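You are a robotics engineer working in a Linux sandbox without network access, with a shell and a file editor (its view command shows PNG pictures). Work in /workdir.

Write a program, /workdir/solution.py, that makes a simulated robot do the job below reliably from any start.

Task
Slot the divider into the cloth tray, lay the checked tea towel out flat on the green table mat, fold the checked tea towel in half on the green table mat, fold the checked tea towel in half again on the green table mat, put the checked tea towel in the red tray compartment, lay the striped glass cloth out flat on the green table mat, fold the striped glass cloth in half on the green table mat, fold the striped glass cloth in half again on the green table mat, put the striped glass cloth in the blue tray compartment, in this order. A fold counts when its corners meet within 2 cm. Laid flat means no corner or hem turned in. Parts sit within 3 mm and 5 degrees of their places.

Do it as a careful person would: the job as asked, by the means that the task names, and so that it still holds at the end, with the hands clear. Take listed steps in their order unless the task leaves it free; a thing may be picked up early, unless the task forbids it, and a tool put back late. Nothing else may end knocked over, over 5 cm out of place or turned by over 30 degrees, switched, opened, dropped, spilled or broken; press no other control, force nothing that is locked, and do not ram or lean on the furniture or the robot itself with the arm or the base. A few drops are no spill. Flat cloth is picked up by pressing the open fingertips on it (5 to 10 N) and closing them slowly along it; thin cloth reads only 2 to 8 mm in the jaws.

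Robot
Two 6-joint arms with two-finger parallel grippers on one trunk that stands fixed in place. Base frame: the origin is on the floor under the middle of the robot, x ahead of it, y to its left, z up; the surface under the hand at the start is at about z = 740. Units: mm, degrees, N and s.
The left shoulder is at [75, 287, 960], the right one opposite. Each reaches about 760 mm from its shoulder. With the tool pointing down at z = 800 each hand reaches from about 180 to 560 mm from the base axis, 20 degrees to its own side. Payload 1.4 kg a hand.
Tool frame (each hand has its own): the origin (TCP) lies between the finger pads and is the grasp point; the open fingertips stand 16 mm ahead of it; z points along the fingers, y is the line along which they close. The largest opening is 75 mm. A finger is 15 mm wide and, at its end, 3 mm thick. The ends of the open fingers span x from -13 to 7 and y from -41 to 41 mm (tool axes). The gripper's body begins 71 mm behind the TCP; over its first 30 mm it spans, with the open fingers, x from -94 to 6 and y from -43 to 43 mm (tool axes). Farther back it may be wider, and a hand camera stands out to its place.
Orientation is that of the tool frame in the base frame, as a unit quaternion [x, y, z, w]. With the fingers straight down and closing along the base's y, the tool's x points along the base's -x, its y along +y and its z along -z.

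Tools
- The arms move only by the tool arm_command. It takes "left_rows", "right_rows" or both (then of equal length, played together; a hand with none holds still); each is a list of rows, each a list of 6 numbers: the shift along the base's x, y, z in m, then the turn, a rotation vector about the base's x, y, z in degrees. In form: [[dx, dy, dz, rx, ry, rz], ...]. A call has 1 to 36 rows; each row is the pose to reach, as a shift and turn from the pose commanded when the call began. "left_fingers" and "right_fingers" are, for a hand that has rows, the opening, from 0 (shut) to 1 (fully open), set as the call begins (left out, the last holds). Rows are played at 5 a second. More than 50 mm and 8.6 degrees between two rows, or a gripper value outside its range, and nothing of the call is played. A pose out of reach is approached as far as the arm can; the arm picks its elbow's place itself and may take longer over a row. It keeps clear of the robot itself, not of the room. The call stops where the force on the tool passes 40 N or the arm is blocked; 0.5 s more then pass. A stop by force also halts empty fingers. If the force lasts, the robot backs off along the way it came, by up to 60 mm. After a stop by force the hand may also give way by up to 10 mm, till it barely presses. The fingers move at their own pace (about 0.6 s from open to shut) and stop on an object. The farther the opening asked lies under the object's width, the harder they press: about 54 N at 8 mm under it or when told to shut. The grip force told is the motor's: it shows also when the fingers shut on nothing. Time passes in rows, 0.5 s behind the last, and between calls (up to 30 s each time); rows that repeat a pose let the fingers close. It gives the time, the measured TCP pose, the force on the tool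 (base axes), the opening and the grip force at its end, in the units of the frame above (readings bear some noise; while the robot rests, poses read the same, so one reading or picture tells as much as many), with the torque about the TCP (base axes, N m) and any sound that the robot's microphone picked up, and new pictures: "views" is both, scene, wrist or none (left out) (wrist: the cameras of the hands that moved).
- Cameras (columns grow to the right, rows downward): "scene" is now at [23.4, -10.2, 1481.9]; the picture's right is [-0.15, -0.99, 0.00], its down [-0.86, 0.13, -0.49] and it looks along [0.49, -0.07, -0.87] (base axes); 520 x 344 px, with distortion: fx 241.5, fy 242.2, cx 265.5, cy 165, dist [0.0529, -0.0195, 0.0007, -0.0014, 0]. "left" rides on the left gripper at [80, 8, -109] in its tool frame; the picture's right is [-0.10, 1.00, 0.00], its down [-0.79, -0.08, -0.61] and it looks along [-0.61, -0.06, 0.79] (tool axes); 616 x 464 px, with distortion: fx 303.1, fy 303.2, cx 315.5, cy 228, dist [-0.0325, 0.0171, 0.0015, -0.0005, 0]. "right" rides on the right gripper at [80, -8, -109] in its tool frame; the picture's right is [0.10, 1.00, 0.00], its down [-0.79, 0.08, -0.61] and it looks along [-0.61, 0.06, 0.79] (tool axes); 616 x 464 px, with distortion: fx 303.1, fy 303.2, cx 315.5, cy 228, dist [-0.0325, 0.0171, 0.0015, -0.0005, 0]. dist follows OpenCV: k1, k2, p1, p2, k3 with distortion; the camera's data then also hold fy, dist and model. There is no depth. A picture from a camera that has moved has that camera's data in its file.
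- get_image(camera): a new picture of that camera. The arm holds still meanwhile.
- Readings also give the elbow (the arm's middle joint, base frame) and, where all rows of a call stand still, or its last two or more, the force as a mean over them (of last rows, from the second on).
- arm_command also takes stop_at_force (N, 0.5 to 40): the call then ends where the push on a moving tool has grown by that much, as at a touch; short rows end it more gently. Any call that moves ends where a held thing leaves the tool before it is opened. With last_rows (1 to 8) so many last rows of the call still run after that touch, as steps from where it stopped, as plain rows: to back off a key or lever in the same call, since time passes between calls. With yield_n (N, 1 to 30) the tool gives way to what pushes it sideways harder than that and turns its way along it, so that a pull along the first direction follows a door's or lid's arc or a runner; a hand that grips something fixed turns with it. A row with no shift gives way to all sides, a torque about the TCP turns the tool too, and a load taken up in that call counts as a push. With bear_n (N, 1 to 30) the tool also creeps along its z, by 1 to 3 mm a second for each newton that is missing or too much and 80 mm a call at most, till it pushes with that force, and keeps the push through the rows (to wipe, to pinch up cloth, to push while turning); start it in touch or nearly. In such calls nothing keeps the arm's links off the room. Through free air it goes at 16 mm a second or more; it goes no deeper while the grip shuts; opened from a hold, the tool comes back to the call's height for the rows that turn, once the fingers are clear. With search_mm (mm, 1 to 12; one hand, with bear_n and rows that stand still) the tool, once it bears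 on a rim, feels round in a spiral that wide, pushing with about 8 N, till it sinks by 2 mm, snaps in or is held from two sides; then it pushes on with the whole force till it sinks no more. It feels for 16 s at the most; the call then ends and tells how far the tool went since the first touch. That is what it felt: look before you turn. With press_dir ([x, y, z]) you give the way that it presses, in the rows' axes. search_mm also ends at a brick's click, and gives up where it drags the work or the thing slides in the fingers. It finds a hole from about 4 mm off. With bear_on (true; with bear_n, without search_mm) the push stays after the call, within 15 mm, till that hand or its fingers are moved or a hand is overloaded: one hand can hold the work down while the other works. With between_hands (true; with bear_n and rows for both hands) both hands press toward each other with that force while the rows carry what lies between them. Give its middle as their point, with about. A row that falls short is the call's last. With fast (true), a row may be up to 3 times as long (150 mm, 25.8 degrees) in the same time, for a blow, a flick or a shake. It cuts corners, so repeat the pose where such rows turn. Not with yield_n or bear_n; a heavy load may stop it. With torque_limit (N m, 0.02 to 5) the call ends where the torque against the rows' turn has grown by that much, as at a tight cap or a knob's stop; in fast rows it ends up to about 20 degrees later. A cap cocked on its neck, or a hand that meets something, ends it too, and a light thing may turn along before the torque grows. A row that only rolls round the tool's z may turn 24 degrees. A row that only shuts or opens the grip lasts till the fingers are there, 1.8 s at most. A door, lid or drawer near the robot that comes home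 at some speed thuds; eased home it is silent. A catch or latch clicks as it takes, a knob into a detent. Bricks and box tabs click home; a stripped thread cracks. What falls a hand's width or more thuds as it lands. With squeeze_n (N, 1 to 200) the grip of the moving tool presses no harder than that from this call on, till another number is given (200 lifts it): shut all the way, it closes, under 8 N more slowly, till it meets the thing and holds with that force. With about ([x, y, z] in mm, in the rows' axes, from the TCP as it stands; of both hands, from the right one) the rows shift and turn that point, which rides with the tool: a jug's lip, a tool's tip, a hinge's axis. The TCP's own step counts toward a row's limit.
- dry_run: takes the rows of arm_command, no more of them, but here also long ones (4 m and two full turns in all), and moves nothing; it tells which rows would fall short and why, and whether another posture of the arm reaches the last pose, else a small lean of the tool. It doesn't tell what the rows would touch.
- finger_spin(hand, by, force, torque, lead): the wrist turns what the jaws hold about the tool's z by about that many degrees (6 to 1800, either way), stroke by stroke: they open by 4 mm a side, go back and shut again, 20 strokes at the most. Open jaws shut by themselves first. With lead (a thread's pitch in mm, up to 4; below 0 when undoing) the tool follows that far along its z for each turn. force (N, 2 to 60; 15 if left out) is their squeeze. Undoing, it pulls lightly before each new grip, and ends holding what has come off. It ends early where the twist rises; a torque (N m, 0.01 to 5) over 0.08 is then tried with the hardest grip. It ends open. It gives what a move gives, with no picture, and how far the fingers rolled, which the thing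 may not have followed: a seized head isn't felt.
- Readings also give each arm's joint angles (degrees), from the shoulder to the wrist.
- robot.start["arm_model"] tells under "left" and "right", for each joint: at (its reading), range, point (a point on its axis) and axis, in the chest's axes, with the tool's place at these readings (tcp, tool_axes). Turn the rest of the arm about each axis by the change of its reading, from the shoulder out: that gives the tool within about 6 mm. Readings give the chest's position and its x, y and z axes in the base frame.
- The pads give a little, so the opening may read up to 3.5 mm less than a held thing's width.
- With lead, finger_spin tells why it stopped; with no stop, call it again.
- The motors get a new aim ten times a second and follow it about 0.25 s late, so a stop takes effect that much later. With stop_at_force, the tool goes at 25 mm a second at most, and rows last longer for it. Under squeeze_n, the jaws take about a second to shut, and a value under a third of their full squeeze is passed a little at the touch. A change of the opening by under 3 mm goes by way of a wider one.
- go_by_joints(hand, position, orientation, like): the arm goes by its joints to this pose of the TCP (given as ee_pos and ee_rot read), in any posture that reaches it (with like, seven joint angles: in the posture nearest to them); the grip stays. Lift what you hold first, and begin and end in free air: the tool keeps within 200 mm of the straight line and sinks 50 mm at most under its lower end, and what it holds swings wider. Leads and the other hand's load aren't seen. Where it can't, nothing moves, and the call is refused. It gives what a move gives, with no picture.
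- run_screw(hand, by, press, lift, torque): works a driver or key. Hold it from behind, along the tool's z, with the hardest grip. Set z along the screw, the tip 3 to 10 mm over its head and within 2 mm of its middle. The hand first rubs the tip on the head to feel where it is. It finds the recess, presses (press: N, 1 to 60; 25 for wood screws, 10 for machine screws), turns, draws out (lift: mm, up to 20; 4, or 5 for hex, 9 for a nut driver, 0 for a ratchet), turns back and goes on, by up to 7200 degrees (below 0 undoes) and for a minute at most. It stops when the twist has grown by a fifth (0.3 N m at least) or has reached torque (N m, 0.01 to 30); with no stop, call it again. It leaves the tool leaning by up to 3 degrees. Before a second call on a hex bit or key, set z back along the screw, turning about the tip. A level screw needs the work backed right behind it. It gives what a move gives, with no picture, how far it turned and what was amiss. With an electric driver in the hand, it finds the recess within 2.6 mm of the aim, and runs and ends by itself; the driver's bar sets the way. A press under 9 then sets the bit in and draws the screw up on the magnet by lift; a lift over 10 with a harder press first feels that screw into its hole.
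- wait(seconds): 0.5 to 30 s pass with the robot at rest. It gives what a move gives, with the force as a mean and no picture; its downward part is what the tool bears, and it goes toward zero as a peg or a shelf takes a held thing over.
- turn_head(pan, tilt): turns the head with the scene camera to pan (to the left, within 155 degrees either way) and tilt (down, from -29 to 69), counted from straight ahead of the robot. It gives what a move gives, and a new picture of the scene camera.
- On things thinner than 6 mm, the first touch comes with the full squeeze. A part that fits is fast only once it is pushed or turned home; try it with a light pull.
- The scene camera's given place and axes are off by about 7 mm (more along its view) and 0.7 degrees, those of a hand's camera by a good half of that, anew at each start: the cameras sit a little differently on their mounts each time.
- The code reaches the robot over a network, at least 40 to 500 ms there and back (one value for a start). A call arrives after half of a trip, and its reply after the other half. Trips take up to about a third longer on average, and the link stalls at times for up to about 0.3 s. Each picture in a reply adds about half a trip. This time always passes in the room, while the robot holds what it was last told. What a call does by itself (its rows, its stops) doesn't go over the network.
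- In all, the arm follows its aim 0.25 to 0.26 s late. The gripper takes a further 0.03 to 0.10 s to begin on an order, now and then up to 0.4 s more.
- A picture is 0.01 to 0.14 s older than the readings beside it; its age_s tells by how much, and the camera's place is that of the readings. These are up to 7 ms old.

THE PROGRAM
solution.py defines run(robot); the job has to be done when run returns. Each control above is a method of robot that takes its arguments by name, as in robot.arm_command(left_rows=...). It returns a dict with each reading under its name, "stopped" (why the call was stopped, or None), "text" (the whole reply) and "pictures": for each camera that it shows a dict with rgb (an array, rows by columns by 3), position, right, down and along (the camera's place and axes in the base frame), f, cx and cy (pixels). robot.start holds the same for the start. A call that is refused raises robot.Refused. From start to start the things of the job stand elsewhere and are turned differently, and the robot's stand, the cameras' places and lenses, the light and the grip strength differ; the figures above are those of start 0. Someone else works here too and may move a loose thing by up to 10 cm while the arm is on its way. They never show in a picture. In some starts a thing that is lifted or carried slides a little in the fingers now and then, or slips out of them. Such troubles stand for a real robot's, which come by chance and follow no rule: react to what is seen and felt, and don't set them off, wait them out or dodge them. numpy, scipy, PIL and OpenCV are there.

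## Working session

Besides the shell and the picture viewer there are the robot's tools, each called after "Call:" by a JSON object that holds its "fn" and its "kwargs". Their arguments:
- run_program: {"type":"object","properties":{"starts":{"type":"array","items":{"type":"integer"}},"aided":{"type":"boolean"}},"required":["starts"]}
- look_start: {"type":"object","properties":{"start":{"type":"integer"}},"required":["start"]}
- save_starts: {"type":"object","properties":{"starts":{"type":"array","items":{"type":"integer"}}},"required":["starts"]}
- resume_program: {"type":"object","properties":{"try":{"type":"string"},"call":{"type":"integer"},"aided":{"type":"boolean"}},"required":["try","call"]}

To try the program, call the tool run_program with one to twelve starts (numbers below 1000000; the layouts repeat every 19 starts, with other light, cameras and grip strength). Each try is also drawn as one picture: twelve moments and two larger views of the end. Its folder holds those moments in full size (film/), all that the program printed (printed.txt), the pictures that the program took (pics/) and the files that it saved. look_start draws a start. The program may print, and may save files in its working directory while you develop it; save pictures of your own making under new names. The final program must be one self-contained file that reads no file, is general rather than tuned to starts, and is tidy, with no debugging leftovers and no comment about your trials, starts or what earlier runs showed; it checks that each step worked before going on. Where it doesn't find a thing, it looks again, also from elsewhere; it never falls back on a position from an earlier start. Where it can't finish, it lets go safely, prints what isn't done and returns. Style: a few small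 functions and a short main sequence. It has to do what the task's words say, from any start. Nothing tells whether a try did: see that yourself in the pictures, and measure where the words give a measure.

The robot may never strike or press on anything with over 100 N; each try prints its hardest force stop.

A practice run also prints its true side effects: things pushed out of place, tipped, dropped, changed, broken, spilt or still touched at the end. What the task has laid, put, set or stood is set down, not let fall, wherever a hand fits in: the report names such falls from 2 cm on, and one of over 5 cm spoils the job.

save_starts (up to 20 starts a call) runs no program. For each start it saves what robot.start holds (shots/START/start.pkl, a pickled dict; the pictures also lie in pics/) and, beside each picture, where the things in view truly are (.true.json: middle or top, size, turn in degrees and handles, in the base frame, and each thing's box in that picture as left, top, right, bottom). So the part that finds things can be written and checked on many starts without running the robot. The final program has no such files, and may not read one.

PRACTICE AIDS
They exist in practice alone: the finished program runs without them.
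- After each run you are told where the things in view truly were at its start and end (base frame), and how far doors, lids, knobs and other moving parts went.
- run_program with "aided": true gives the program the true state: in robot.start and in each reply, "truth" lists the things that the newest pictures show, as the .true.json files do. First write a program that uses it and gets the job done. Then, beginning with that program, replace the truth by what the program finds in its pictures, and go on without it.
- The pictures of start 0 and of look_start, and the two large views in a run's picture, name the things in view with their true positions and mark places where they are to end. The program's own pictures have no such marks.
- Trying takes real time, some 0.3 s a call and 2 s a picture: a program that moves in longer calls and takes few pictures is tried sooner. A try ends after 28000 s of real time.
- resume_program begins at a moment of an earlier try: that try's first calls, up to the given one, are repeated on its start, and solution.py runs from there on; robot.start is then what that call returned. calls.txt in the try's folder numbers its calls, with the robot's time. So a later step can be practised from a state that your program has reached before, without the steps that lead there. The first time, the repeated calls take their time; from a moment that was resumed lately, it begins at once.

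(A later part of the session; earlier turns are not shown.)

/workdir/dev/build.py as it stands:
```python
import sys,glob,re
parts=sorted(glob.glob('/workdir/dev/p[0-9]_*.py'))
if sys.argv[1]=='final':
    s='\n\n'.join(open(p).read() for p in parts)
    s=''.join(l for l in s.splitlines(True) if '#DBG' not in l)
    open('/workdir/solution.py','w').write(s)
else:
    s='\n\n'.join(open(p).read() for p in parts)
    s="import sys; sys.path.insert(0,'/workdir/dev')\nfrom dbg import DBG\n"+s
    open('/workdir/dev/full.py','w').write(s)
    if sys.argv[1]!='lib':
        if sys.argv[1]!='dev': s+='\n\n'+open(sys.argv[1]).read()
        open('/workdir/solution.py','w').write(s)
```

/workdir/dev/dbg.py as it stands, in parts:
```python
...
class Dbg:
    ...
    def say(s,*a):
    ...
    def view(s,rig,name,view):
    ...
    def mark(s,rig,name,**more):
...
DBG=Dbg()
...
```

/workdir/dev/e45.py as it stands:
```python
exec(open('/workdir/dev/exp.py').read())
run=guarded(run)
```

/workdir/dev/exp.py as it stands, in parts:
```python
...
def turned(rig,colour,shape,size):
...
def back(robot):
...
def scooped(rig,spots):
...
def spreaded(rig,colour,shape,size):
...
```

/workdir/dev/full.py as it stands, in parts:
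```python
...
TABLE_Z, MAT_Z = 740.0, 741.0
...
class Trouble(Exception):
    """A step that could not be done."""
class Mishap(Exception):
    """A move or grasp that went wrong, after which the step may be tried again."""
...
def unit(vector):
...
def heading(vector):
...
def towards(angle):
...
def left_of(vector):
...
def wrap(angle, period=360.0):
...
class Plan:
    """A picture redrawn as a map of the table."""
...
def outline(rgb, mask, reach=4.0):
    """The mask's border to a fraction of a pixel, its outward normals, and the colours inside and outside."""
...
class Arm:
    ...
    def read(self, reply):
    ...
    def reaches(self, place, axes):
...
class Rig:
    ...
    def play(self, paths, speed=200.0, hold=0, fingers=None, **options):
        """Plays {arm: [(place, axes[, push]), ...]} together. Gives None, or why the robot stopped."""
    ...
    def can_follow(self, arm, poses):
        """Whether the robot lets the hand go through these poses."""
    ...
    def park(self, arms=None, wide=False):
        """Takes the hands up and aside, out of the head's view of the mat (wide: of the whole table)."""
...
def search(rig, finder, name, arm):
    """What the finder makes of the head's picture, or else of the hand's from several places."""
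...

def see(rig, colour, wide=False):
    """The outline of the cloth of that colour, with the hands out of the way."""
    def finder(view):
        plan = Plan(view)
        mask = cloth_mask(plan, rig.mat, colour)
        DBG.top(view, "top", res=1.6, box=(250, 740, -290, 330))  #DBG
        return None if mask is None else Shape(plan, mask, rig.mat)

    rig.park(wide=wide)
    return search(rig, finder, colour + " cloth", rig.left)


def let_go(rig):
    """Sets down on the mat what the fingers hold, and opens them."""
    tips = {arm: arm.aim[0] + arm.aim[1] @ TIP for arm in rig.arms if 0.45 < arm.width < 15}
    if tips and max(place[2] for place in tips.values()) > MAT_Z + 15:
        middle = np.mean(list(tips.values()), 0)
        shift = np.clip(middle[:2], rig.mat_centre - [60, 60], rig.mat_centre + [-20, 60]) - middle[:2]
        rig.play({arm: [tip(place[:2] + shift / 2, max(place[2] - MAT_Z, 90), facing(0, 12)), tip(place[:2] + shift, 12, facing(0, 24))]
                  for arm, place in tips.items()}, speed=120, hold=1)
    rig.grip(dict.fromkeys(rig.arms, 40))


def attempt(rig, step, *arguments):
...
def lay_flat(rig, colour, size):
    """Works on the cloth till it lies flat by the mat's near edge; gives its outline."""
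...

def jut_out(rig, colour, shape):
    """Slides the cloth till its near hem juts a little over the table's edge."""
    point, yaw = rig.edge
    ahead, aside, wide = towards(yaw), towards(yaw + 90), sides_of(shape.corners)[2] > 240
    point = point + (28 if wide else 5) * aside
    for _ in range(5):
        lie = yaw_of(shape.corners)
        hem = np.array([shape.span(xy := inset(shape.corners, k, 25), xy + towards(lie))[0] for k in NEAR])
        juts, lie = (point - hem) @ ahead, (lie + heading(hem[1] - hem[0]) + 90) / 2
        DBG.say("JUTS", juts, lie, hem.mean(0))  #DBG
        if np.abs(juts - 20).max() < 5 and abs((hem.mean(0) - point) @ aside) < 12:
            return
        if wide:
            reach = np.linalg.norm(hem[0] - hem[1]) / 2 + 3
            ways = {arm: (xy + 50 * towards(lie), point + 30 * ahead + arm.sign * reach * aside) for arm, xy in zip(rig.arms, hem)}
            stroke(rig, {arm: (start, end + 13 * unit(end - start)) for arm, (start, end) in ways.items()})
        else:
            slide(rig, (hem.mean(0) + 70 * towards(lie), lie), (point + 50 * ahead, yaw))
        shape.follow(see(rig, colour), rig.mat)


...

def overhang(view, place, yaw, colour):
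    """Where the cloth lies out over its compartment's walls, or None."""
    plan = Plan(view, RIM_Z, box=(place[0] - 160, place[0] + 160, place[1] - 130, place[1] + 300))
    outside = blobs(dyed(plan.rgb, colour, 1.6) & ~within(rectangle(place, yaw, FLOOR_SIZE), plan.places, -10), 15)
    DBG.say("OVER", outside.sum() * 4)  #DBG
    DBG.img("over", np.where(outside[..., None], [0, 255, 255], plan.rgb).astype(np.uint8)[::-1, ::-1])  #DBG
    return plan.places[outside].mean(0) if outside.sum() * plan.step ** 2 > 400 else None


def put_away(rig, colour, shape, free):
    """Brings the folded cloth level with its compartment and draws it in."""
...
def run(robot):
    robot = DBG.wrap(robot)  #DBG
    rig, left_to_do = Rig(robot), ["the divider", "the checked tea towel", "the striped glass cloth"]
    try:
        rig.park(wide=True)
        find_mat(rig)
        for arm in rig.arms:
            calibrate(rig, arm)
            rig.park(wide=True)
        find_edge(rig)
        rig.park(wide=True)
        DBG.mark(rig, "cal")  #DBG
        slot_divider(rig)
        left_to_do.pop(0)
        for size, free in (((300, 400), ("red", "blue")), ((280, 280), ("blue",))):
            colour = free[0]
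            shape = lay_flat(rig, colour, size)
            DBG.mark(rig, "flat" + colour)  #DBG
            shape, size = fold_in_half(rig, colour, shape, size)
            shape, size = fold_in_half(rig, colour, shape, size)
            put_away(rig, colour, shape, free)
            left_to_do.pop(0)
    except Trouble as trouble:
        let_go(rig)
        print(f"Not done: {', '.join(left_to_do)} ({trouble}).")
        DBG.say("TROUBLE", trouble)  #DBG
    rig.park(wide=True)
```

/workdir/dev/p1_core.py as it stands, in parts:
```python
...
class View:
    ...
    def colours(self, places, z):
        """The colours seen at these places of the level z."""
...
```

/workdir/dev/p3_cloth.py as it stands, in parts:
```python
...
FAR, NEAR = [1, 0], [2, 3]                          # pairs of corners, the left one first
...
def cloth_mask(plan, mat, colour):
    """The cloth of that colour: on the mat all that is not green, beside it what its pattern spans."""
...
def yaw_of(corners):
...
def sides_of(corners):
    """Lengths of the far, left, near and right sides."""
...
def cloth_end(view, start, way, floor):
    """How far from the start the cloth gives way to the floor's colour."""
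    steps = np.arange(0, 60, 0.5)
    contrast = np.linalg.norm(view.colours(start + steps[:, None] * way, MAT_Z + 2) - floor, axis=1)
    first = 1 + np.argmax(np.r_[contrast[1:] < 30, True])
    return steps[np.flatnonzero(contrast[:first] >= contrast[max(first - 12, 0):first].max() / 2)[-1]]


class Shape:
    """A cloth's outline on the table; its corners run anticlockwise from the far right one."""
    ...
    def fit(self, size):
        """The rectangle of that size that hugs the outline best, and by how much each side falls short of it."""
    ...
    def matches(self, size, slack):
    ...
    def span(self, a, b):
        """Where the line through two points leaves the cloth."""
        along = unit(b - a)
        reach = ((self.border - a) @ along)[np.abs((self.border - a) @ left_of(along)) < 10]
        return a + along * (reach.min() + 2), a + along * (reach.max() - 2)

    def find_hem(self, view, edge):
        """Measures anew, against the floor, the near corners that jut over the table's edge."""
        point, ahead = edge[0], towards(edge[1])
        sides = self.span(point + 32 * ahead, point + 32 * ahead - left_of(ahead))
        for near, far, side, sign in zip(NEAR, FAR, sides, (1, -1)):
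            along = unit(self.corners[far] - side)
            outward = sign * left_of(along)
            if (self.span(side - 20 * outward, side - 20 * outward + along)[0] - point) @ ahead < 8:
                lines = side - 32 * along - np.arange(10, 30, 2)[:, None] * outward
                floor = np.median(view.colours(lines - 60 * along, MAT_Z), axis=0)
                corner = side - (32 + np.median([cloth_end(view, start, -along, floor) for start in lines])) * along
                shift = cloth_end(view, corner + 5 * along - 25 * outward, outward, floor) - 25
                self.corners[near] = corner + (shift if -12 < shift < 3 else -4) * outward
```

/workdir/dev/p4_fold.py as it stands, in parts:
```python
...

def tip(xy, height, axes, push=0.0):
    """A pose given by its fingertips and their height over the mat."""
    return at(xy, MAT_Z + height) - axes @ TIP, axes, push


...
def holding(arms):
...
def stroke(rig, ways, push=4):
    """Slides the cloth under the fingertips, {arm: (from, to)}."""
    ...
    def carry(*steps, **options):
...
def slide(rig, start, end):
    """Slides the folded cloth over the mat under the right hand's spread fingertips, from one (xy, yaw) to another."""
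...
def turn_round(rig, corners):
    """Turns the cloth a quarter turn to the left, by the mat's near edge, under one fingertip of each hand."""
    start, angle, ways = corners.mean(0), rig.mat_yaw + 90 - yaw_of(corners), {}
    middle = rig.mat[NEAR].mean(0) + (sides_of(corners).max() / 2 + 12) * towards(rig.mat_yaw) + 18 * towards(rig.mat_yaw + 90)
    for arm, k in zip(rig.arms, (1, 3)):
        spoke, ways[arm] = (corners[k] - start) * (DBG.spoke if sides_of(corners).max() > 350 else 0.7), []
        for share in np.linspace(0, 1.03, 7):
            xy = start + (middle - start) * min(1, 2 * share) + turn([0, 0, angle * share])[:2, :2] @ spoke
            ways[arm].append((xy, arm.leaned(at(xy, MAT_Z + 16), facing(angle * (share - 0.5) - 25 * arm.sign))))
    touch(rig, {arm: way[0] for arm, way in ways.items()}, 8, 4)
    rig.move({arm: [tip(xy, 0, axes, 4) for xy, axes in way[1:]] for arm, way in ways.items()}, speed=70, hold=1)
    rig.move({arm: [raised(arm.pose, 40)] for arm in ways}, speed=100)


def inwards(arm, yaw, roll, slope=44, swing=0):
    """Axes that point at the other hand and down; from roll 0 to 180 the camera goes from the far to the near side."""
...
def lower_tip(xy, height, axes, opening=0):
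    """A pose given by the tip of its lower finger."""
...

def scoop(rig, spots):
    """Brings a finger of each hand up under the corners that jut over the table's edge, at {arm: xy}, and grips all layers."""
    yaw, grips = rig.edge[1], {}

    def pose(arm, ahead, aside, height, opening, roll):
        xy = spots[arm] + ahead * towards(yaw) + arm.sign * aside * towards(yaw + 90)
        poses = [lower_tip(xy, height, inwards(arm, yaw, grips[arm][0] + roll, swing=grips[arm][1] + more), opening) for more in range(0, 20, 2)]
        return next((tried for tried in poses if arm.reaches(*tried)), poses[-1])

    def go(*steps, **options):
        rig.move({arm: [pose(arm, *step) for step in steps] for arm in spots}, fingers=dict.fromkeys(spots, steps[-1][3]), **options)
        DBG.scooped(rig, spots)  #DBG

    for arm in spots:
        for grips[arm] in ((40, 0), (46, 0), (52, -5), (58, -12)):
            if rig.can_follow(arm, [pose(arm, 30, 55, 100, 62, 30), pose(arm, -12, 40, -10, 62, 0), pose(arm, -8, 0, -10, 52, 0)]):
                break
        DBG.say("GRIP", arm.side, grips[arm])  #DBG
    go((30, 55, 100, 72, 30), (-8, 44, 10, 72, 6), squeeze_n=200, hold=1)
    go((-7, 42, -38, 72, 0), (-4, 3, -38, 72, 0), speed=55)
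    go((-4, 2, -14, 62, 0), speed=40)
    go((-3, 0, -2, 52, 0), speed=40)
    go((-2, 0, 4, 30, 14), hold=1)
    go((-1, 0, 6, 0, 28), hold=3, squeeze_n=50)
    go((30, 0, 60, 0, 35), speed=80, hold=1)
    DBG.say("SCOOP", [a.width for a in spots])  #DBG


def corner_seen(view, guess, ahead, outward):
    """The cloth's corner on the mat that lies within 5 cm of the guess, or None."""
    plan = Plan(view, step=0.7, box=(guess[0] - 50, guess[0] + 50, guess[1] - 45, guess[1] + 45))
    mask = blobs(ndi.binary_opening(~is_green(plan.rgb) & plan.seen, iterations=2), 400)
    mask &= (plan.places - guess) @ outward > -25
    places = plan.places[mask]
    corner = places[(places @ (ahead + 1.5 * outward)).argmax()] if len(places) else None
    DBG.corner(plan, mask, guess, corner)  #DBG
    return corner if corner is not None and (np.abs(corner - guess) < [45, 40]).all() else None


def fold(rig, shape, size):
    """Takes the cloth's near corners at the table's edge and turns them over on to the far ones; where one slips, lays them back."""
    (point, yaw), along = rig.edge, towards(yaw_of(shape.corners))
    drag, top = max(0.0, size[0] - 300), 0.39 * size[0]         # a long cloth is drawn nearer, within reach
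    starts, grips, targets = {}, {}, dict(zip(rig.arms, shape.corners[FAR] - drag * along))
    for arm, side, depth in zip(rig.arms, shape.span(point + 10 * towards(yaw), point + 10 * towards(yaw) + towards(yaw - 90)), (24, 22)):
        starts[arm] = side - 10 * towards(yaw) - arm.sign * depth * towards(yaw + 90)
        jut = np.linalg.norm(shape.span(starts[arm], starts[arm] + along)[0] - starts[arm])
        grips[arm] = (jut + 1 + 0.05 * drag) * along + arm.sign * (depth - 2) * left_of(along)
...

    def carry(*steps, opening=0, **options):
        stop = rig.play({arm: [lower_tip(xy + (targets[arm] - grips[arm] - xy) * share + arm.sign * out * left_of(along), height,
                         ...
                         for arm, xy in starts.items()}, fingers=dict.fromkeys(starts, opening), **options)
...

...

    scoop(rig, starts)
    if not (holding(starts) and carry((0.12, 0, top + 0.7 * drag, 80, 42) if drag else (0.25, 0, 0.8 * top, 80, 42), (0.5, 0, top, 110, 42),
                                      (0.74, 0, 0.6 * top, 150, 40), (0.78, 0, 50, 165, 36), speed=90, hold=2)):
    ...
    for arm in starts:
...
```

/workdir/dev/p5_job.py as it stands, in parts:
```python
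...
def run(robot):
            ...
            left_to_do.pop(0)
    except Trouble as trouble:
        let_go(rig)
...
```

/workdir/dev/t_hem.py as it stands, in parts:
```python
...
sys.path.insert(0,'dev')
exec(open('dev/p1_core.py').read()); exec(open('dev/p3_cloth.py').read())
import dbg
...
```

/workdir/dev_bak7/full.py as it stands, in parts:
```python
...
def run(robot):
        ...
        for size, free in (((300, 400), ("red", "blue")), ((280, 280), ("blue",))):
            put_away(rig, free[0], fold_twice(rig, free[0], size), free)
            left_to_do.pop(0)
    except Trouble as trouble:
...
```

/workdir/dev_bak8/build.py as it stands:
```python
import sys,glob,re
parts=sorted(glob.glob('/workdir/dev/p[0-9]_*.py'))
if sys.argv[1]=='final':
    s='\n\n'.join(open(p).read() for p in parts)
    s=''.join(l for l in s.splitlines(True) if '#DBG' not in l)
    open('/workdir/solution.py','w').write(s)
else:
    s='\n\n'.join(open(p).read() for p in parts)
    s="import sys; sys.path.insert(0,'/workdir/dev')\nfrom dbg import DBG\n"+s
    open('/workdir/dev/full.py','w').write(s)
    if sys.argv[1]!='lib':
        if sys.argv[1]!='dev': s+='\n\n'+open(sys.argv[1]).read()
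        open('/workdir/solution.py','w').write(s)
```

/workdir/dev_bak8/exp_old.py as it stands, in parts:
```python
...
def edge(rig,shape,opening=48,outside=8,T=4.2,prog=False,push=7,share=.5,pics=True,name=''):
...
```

View /workdir/v.png

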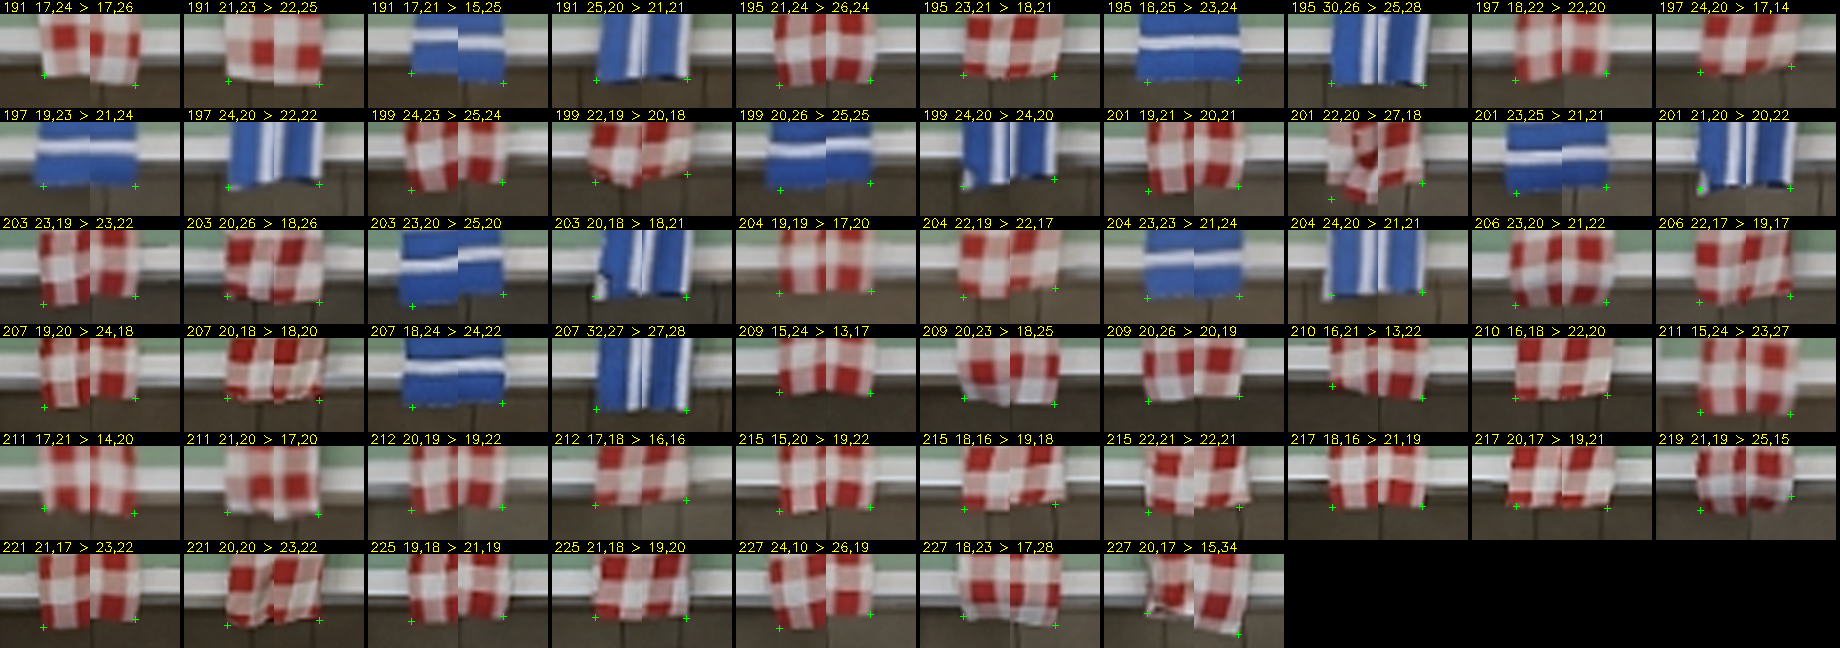

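```bash
cd /workdir; python3 - <<'E'
def sub(f,a,b):
    s=open(f).read(); assert s.count(a)==1,(f,a,s.count(a)); open(f,'w').write(s.replace(a,b))
def cut(f,a,b,new):
    s=open(f).read(); i=s.index(a); j=s.index(b,i); open(f,'w').write(s[:i]+new+s[j:])
f='dev/p3_cloth.py'
sub(f,'''    contrast = np.linalg.norm(view.colours(start + steps[:, None] * way, MAT_Z + 2) - floor, axis=1)
    first = 1 + np.argmax(np.r_[contrast[1:] < 30, True])''','''    change = view.colours(start + steps[:, None] * way, MAT_Z + 2) - floor
    contrast = np.linalg.norm(change, axis=1) + np.ptp(change, axis=1)
    first = 1 + np.argmax(np.r_[contrast[1:] < 38, True])''')
sub(f,'''        return a + along * (reach.min() + 2)''','''        if len(reach) == 0:
            raise Mishap("the cloth does not lie where it should")
        return a + along * (reach.min() + 2)''')
f='dev/p4_fold.py'
sub(f,"(DBG.spoke if sides_of(corners).max() > 350 else 0.7)","0.7")
cut(f,"def scoop(","def corner_seen",'''def scoop(rig, spots):
    """Brings a finger of each hand up under the corners that jut over the table's edge, at {arm: xy}, and grips all layers."""
    yaw, grips = rig.edge[1], {}

    def pose(arm, ahead, aside, height, opening, roll):
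        xy = spots[arm] + ahead * towards(yaw) + arm.sign * aside * towards(yaw + 90)
        poses = [lower_tip(xy, height, inwards(arm, yaw, grips[arm][0] + roll, swing=grips[arm][1] + more), opening) for more in range(0, 20, 2)]
        return next((tried for tried in poses if arm.reaches(*tried)), poses[-1])

    def go(*steps, **options):
        stop = rig.play({arm: [pose(arm, *step) for step in steps] for arm in spots}, fingers=dict.fromkeys(spots, steps[-1][3]), **options)
        DBG.scooped(rig, spots)  #DBG
        if stop:
            rig.play({arm: [pose(arm, 0, 48, 0, 62, 6), pose(arm, 30, 55, 100, 62, 30)] for arm in spots}, fingers=dict.fromkeys(spots, 62))
            raise Mishap(stop)

    for arm in spots:
        for grips[arm] in ((40, 0), (46, 0), (52, -5), (58, -12)):
            if rig.can_follow(arm, [pose(arm, 30, 55, 100, 72, 30), pose(arm, -7, 42, -35, 72, 0), pose(arm, -5, 3, -35, 72, 0),
                                    pose(arm, -7, 0, -8, 52, 0)]):
                break
        DBG.say("GRIP", arm.side, grips[arm])  #DBG
    go((30, 55, 100, 72, 30), (-6, 44, 10, 72, 6), squeeze_n=200, hold=1)
    go((-5, 42, -35, 72, 0), (-4, 4, -35, 72, 0), speed=55)
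    go((-4, 2, -14, 62, 0), speed=40)
    go((-3, 0, -2, 52, 0), speed=40)
    go((-2, 0, 4, 30, 14), hold=1)
    go((-1, 0, 6, 0, 28), hold=3, squeeze_n=50)
    go((30, 0, 60, 0, 35), speed=80, hold=1)
    DBG.say("SCOOP", [a.width for a in spots])  #DBG


''')
cut(f,"def fold(rig","    def carry(*steps, opening=0",'''def fold(rig, corners, size):
    """Takes the cloth's near corners at the table's edge and turns them over on to the far ones; where one slips, lays them back."""
    (point, yaw), along, doubled = rig.edge, towards(yaw_of(corners)), size[1] < 240
    drag, top = max(0.0, size[0] - 300), 0.39 * size[0]         # a long cloth is drawn nearer, within reach
    starts, grips, targets = {}, {}, dict(zip(rig.arms, corners[FAR] - drag * along))
    for arm, corner, depth in zip(rig.arms, corners[NEAR], (23, 19)):
        jut = (point - corner) @ towards(yaw)
        starts[arm] = corner + jut * along - arm.sign * depth * left_of(along)
        grips[arm] = (jut + RUN_ON[size]) * along + (arm.sign * depth - 5 * doubled) * left_of(along)
        DBG.say("JUT", jut, starts[arm], targets[arm])  #DBG

''')
sub(f,'''    if not (holding(starts) and carry(''','''    caught = holding(starts) and (rig.left.width > 1.8 or not doubled)
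    if not (caught and carry(''')
sub(f,'''def tip(xy, height''','''RUN_ON = {(400, 300): 4, (300, 200): 11, (280, 280): 1, (280, 140): 5}   # how far a hem that is let go springs on, by cloth size


def tip(xy, height''')
f='dev/p5_job.py'
cut(f,"def see(","def let_go",'''def see(rig, colour, wide=False, jutting=False):
    """The outline of the cloth of that colour, with the hands out of the way."""
    def finder(view):
        plan = Plan(view)
        mask = cloth_mask(plan, rig.mat, colour)
        DBG.top(view, "top", res=1.6, box=(230, 740, -290, 330))  #DBG
        shape = None if mask is None else Shape(plan, mask, rig.mat)
        if shape and jutting:
            shape.find_hem(view, rig.edge)
        return shape

    rig.park(wide=wide)
    return search(rig, finder, colour + " cloth", rig.left)


''')
cut(f,"def jut_out(","def overhang",'''def fold_at_edge(rig, colour, corners, size):
    """Slides the cloth till its near hem juts a little over the table's edge, and folds it there."""
    point, yaw = rig.edge
    ahead, aside, wide = towards(yaw), towards(yaw + 90), size[1] > 240
    point = point + (28 if wide else 5) * aside
    for slack in (4, 4, 4.5, 5.5, 7, 8):
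        hem, lie = corners[NEAR], yaw_of(corners)
        DBG.say("JUTS", (point - hem) @ ahead, lie, hem.mean(0))  #DBG
        if np.abs((point - hem) @ ahead - 24).max() < slack and abs((hem.mean(0) - point) @ aside) < 3 * slack:
            return fold(rig, corners, size)
        if wide:
            reach = np.linalg.norm(hem[0] - hem[1]) / 2 - 22
            ways = {arm: (xy + 50 * towards(lie) - 25 * arm.sign * towards(lie + 90), point + 26 * ahead + arm.sign * reach * aside)
                    for arm, xy in zip(rig.arms, hem)}
            stroke(rig, {arm: (start, end + 13 * unit(end - start)) for arm, (start, end) in ways.items()})
        else:
            skew = np.clip(wrap(heading(hem[1] - hem[0]) + 90 - lie), -6, 6)
            slide(rig, (hem.mean(0) + 70 * towards(lie), lie + skew), (point + 46 * ahead, yaw))
        corners = see(rig, colour, jutting=True).corners
    raise Mishap("the hem will not lie along the table's edge")


def fold_in_half(rig, colour, shape, size):
    """Folds the cloth, which measures `size` ahead and across, so as to halve its long side; gives its new outline, or None."""
    long, short = max(size), min(size)
    if size[1] > size[0]:
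        attempt(rig, turn_round, shape.corners)
        shape = see(rig, colour)
        DBG.turned(rig, colour, shape, size[::-1])  #DBG
    for _ in range(3):
        for _ in range(3):
            if short < 240 or sides_of(shape.corners)[::2].min() > short - 15:
                break
            attempt(rig, smooth, shape.corners, shape.fit((long, short))[0], True)
            shape = see(rig, colour)
            DBG.spreaded(rig, colour, shape, (long, short))  #DBG
        if not shape.matches((long, short), 30):
            return None
        folded = attempt(rig, fold_at_edge, colour, shape.corners, (long, short))
        shape = see(rig, colour)
        if folded:
            DBG.folded(rig, colour, shape, (long / 2, short))  #DBG
            return shape if shape.matches((long / 2, short), 22) else None
    return None


def fold_twice(rig, colour, size):
    """Lays the cloth flat and folds it twice, starting over where a fold fails; gives its outline."""
    for _ in range(3):
        shape = lay_flat(rig, colour, size)
        DBG.mark(rig, "flat" + colour)  #DBG
        half = fold_in_half(rig, colour, shape, size)
        quarter = half and fold_in_half(rig, colour, half, (max(size) // 2, min(size)))
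        if quarter:
            return quarter
    raise Trouble("it would not fold")


''')
cut(f,"            colour = free[0]\n","            left_to_do.pop(0)\n    except",'''            put_away(rig, free[0], fold_twice(rig, free[0], size), free)
''')
E
python3 dev/t_hem.py 085; grep -n "def succeeds" -A12 dev/p2_divider.py; python3 dev/build.py dev/e45.py; python3 -m pyflakes dev/full.py 2>&1 | head
```

```text
207:def succeeds(step, *arguments):
208-    try:
209-        step(*arguments)
210-    except Mishap as mishap:
211-        print(f"{step.__name__}: {mishap}")
212-        DBG.say("MISHAP", step.__name__, mishap)  #DBG
213-        return False
214-    return True
215-
216-
217-def slot_divider(rig):
218-    arm, leaning = rig.right, None
219-    for short in (9, 15, 12, 20, 9, 15):
python3.13: No module named pyflakes
```

```bash
cd /workdir; python3 - <<'E'
def sub(f,a,b):
    s=open(f).read(); assert s.count(a)==1,(f,a,s.count(a)); open(f,'w').write(s.replace(a,b))
f='dev/p5_job.py'
sub(f,'''        shape = see(rig, colour)
        if folded:''','''        shape = see(rig, colour, jutting=not folded)
        if folded:''')
sub(f,"    except Trouble as trouble:","    except (Trouble, Mishap) as trouble:")
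f='dev/p3_cloth.py'
sub(f,'''        sides = self.span(point + 32''','''        if ((self.border - point) @ ahead).min() > 8:
            return
        sides = self.span(point + 32''')
E
python3 dev/build.py dev/e45.py; python3 - <<'E'
import ast,builtins
src=open('/workdir/solution.py').read(); t=ast.parse(src)
defined={n.id for n in ast.walk(t) if isinstance(n,ast.Name) and isinstance(n.ctx,ast.Store)}|{n.name for n in ast.walk(t) if isinstance(n,(ast.FunctionDef,ast.ClassDef,ast.ExceptHandler))}|{a.arg for a in ast.walk(t) if isinstance(a,ast.arg)}|{(a.asname or a.name) for a in ast.walk(t) if isinstance(a,ast.alias)}|set(dir(builtins))
print({n.id for n in ast.walk(t) if isinstance(n,ast.Name)}-defined)
E
```

```text
{'guarded'}
```

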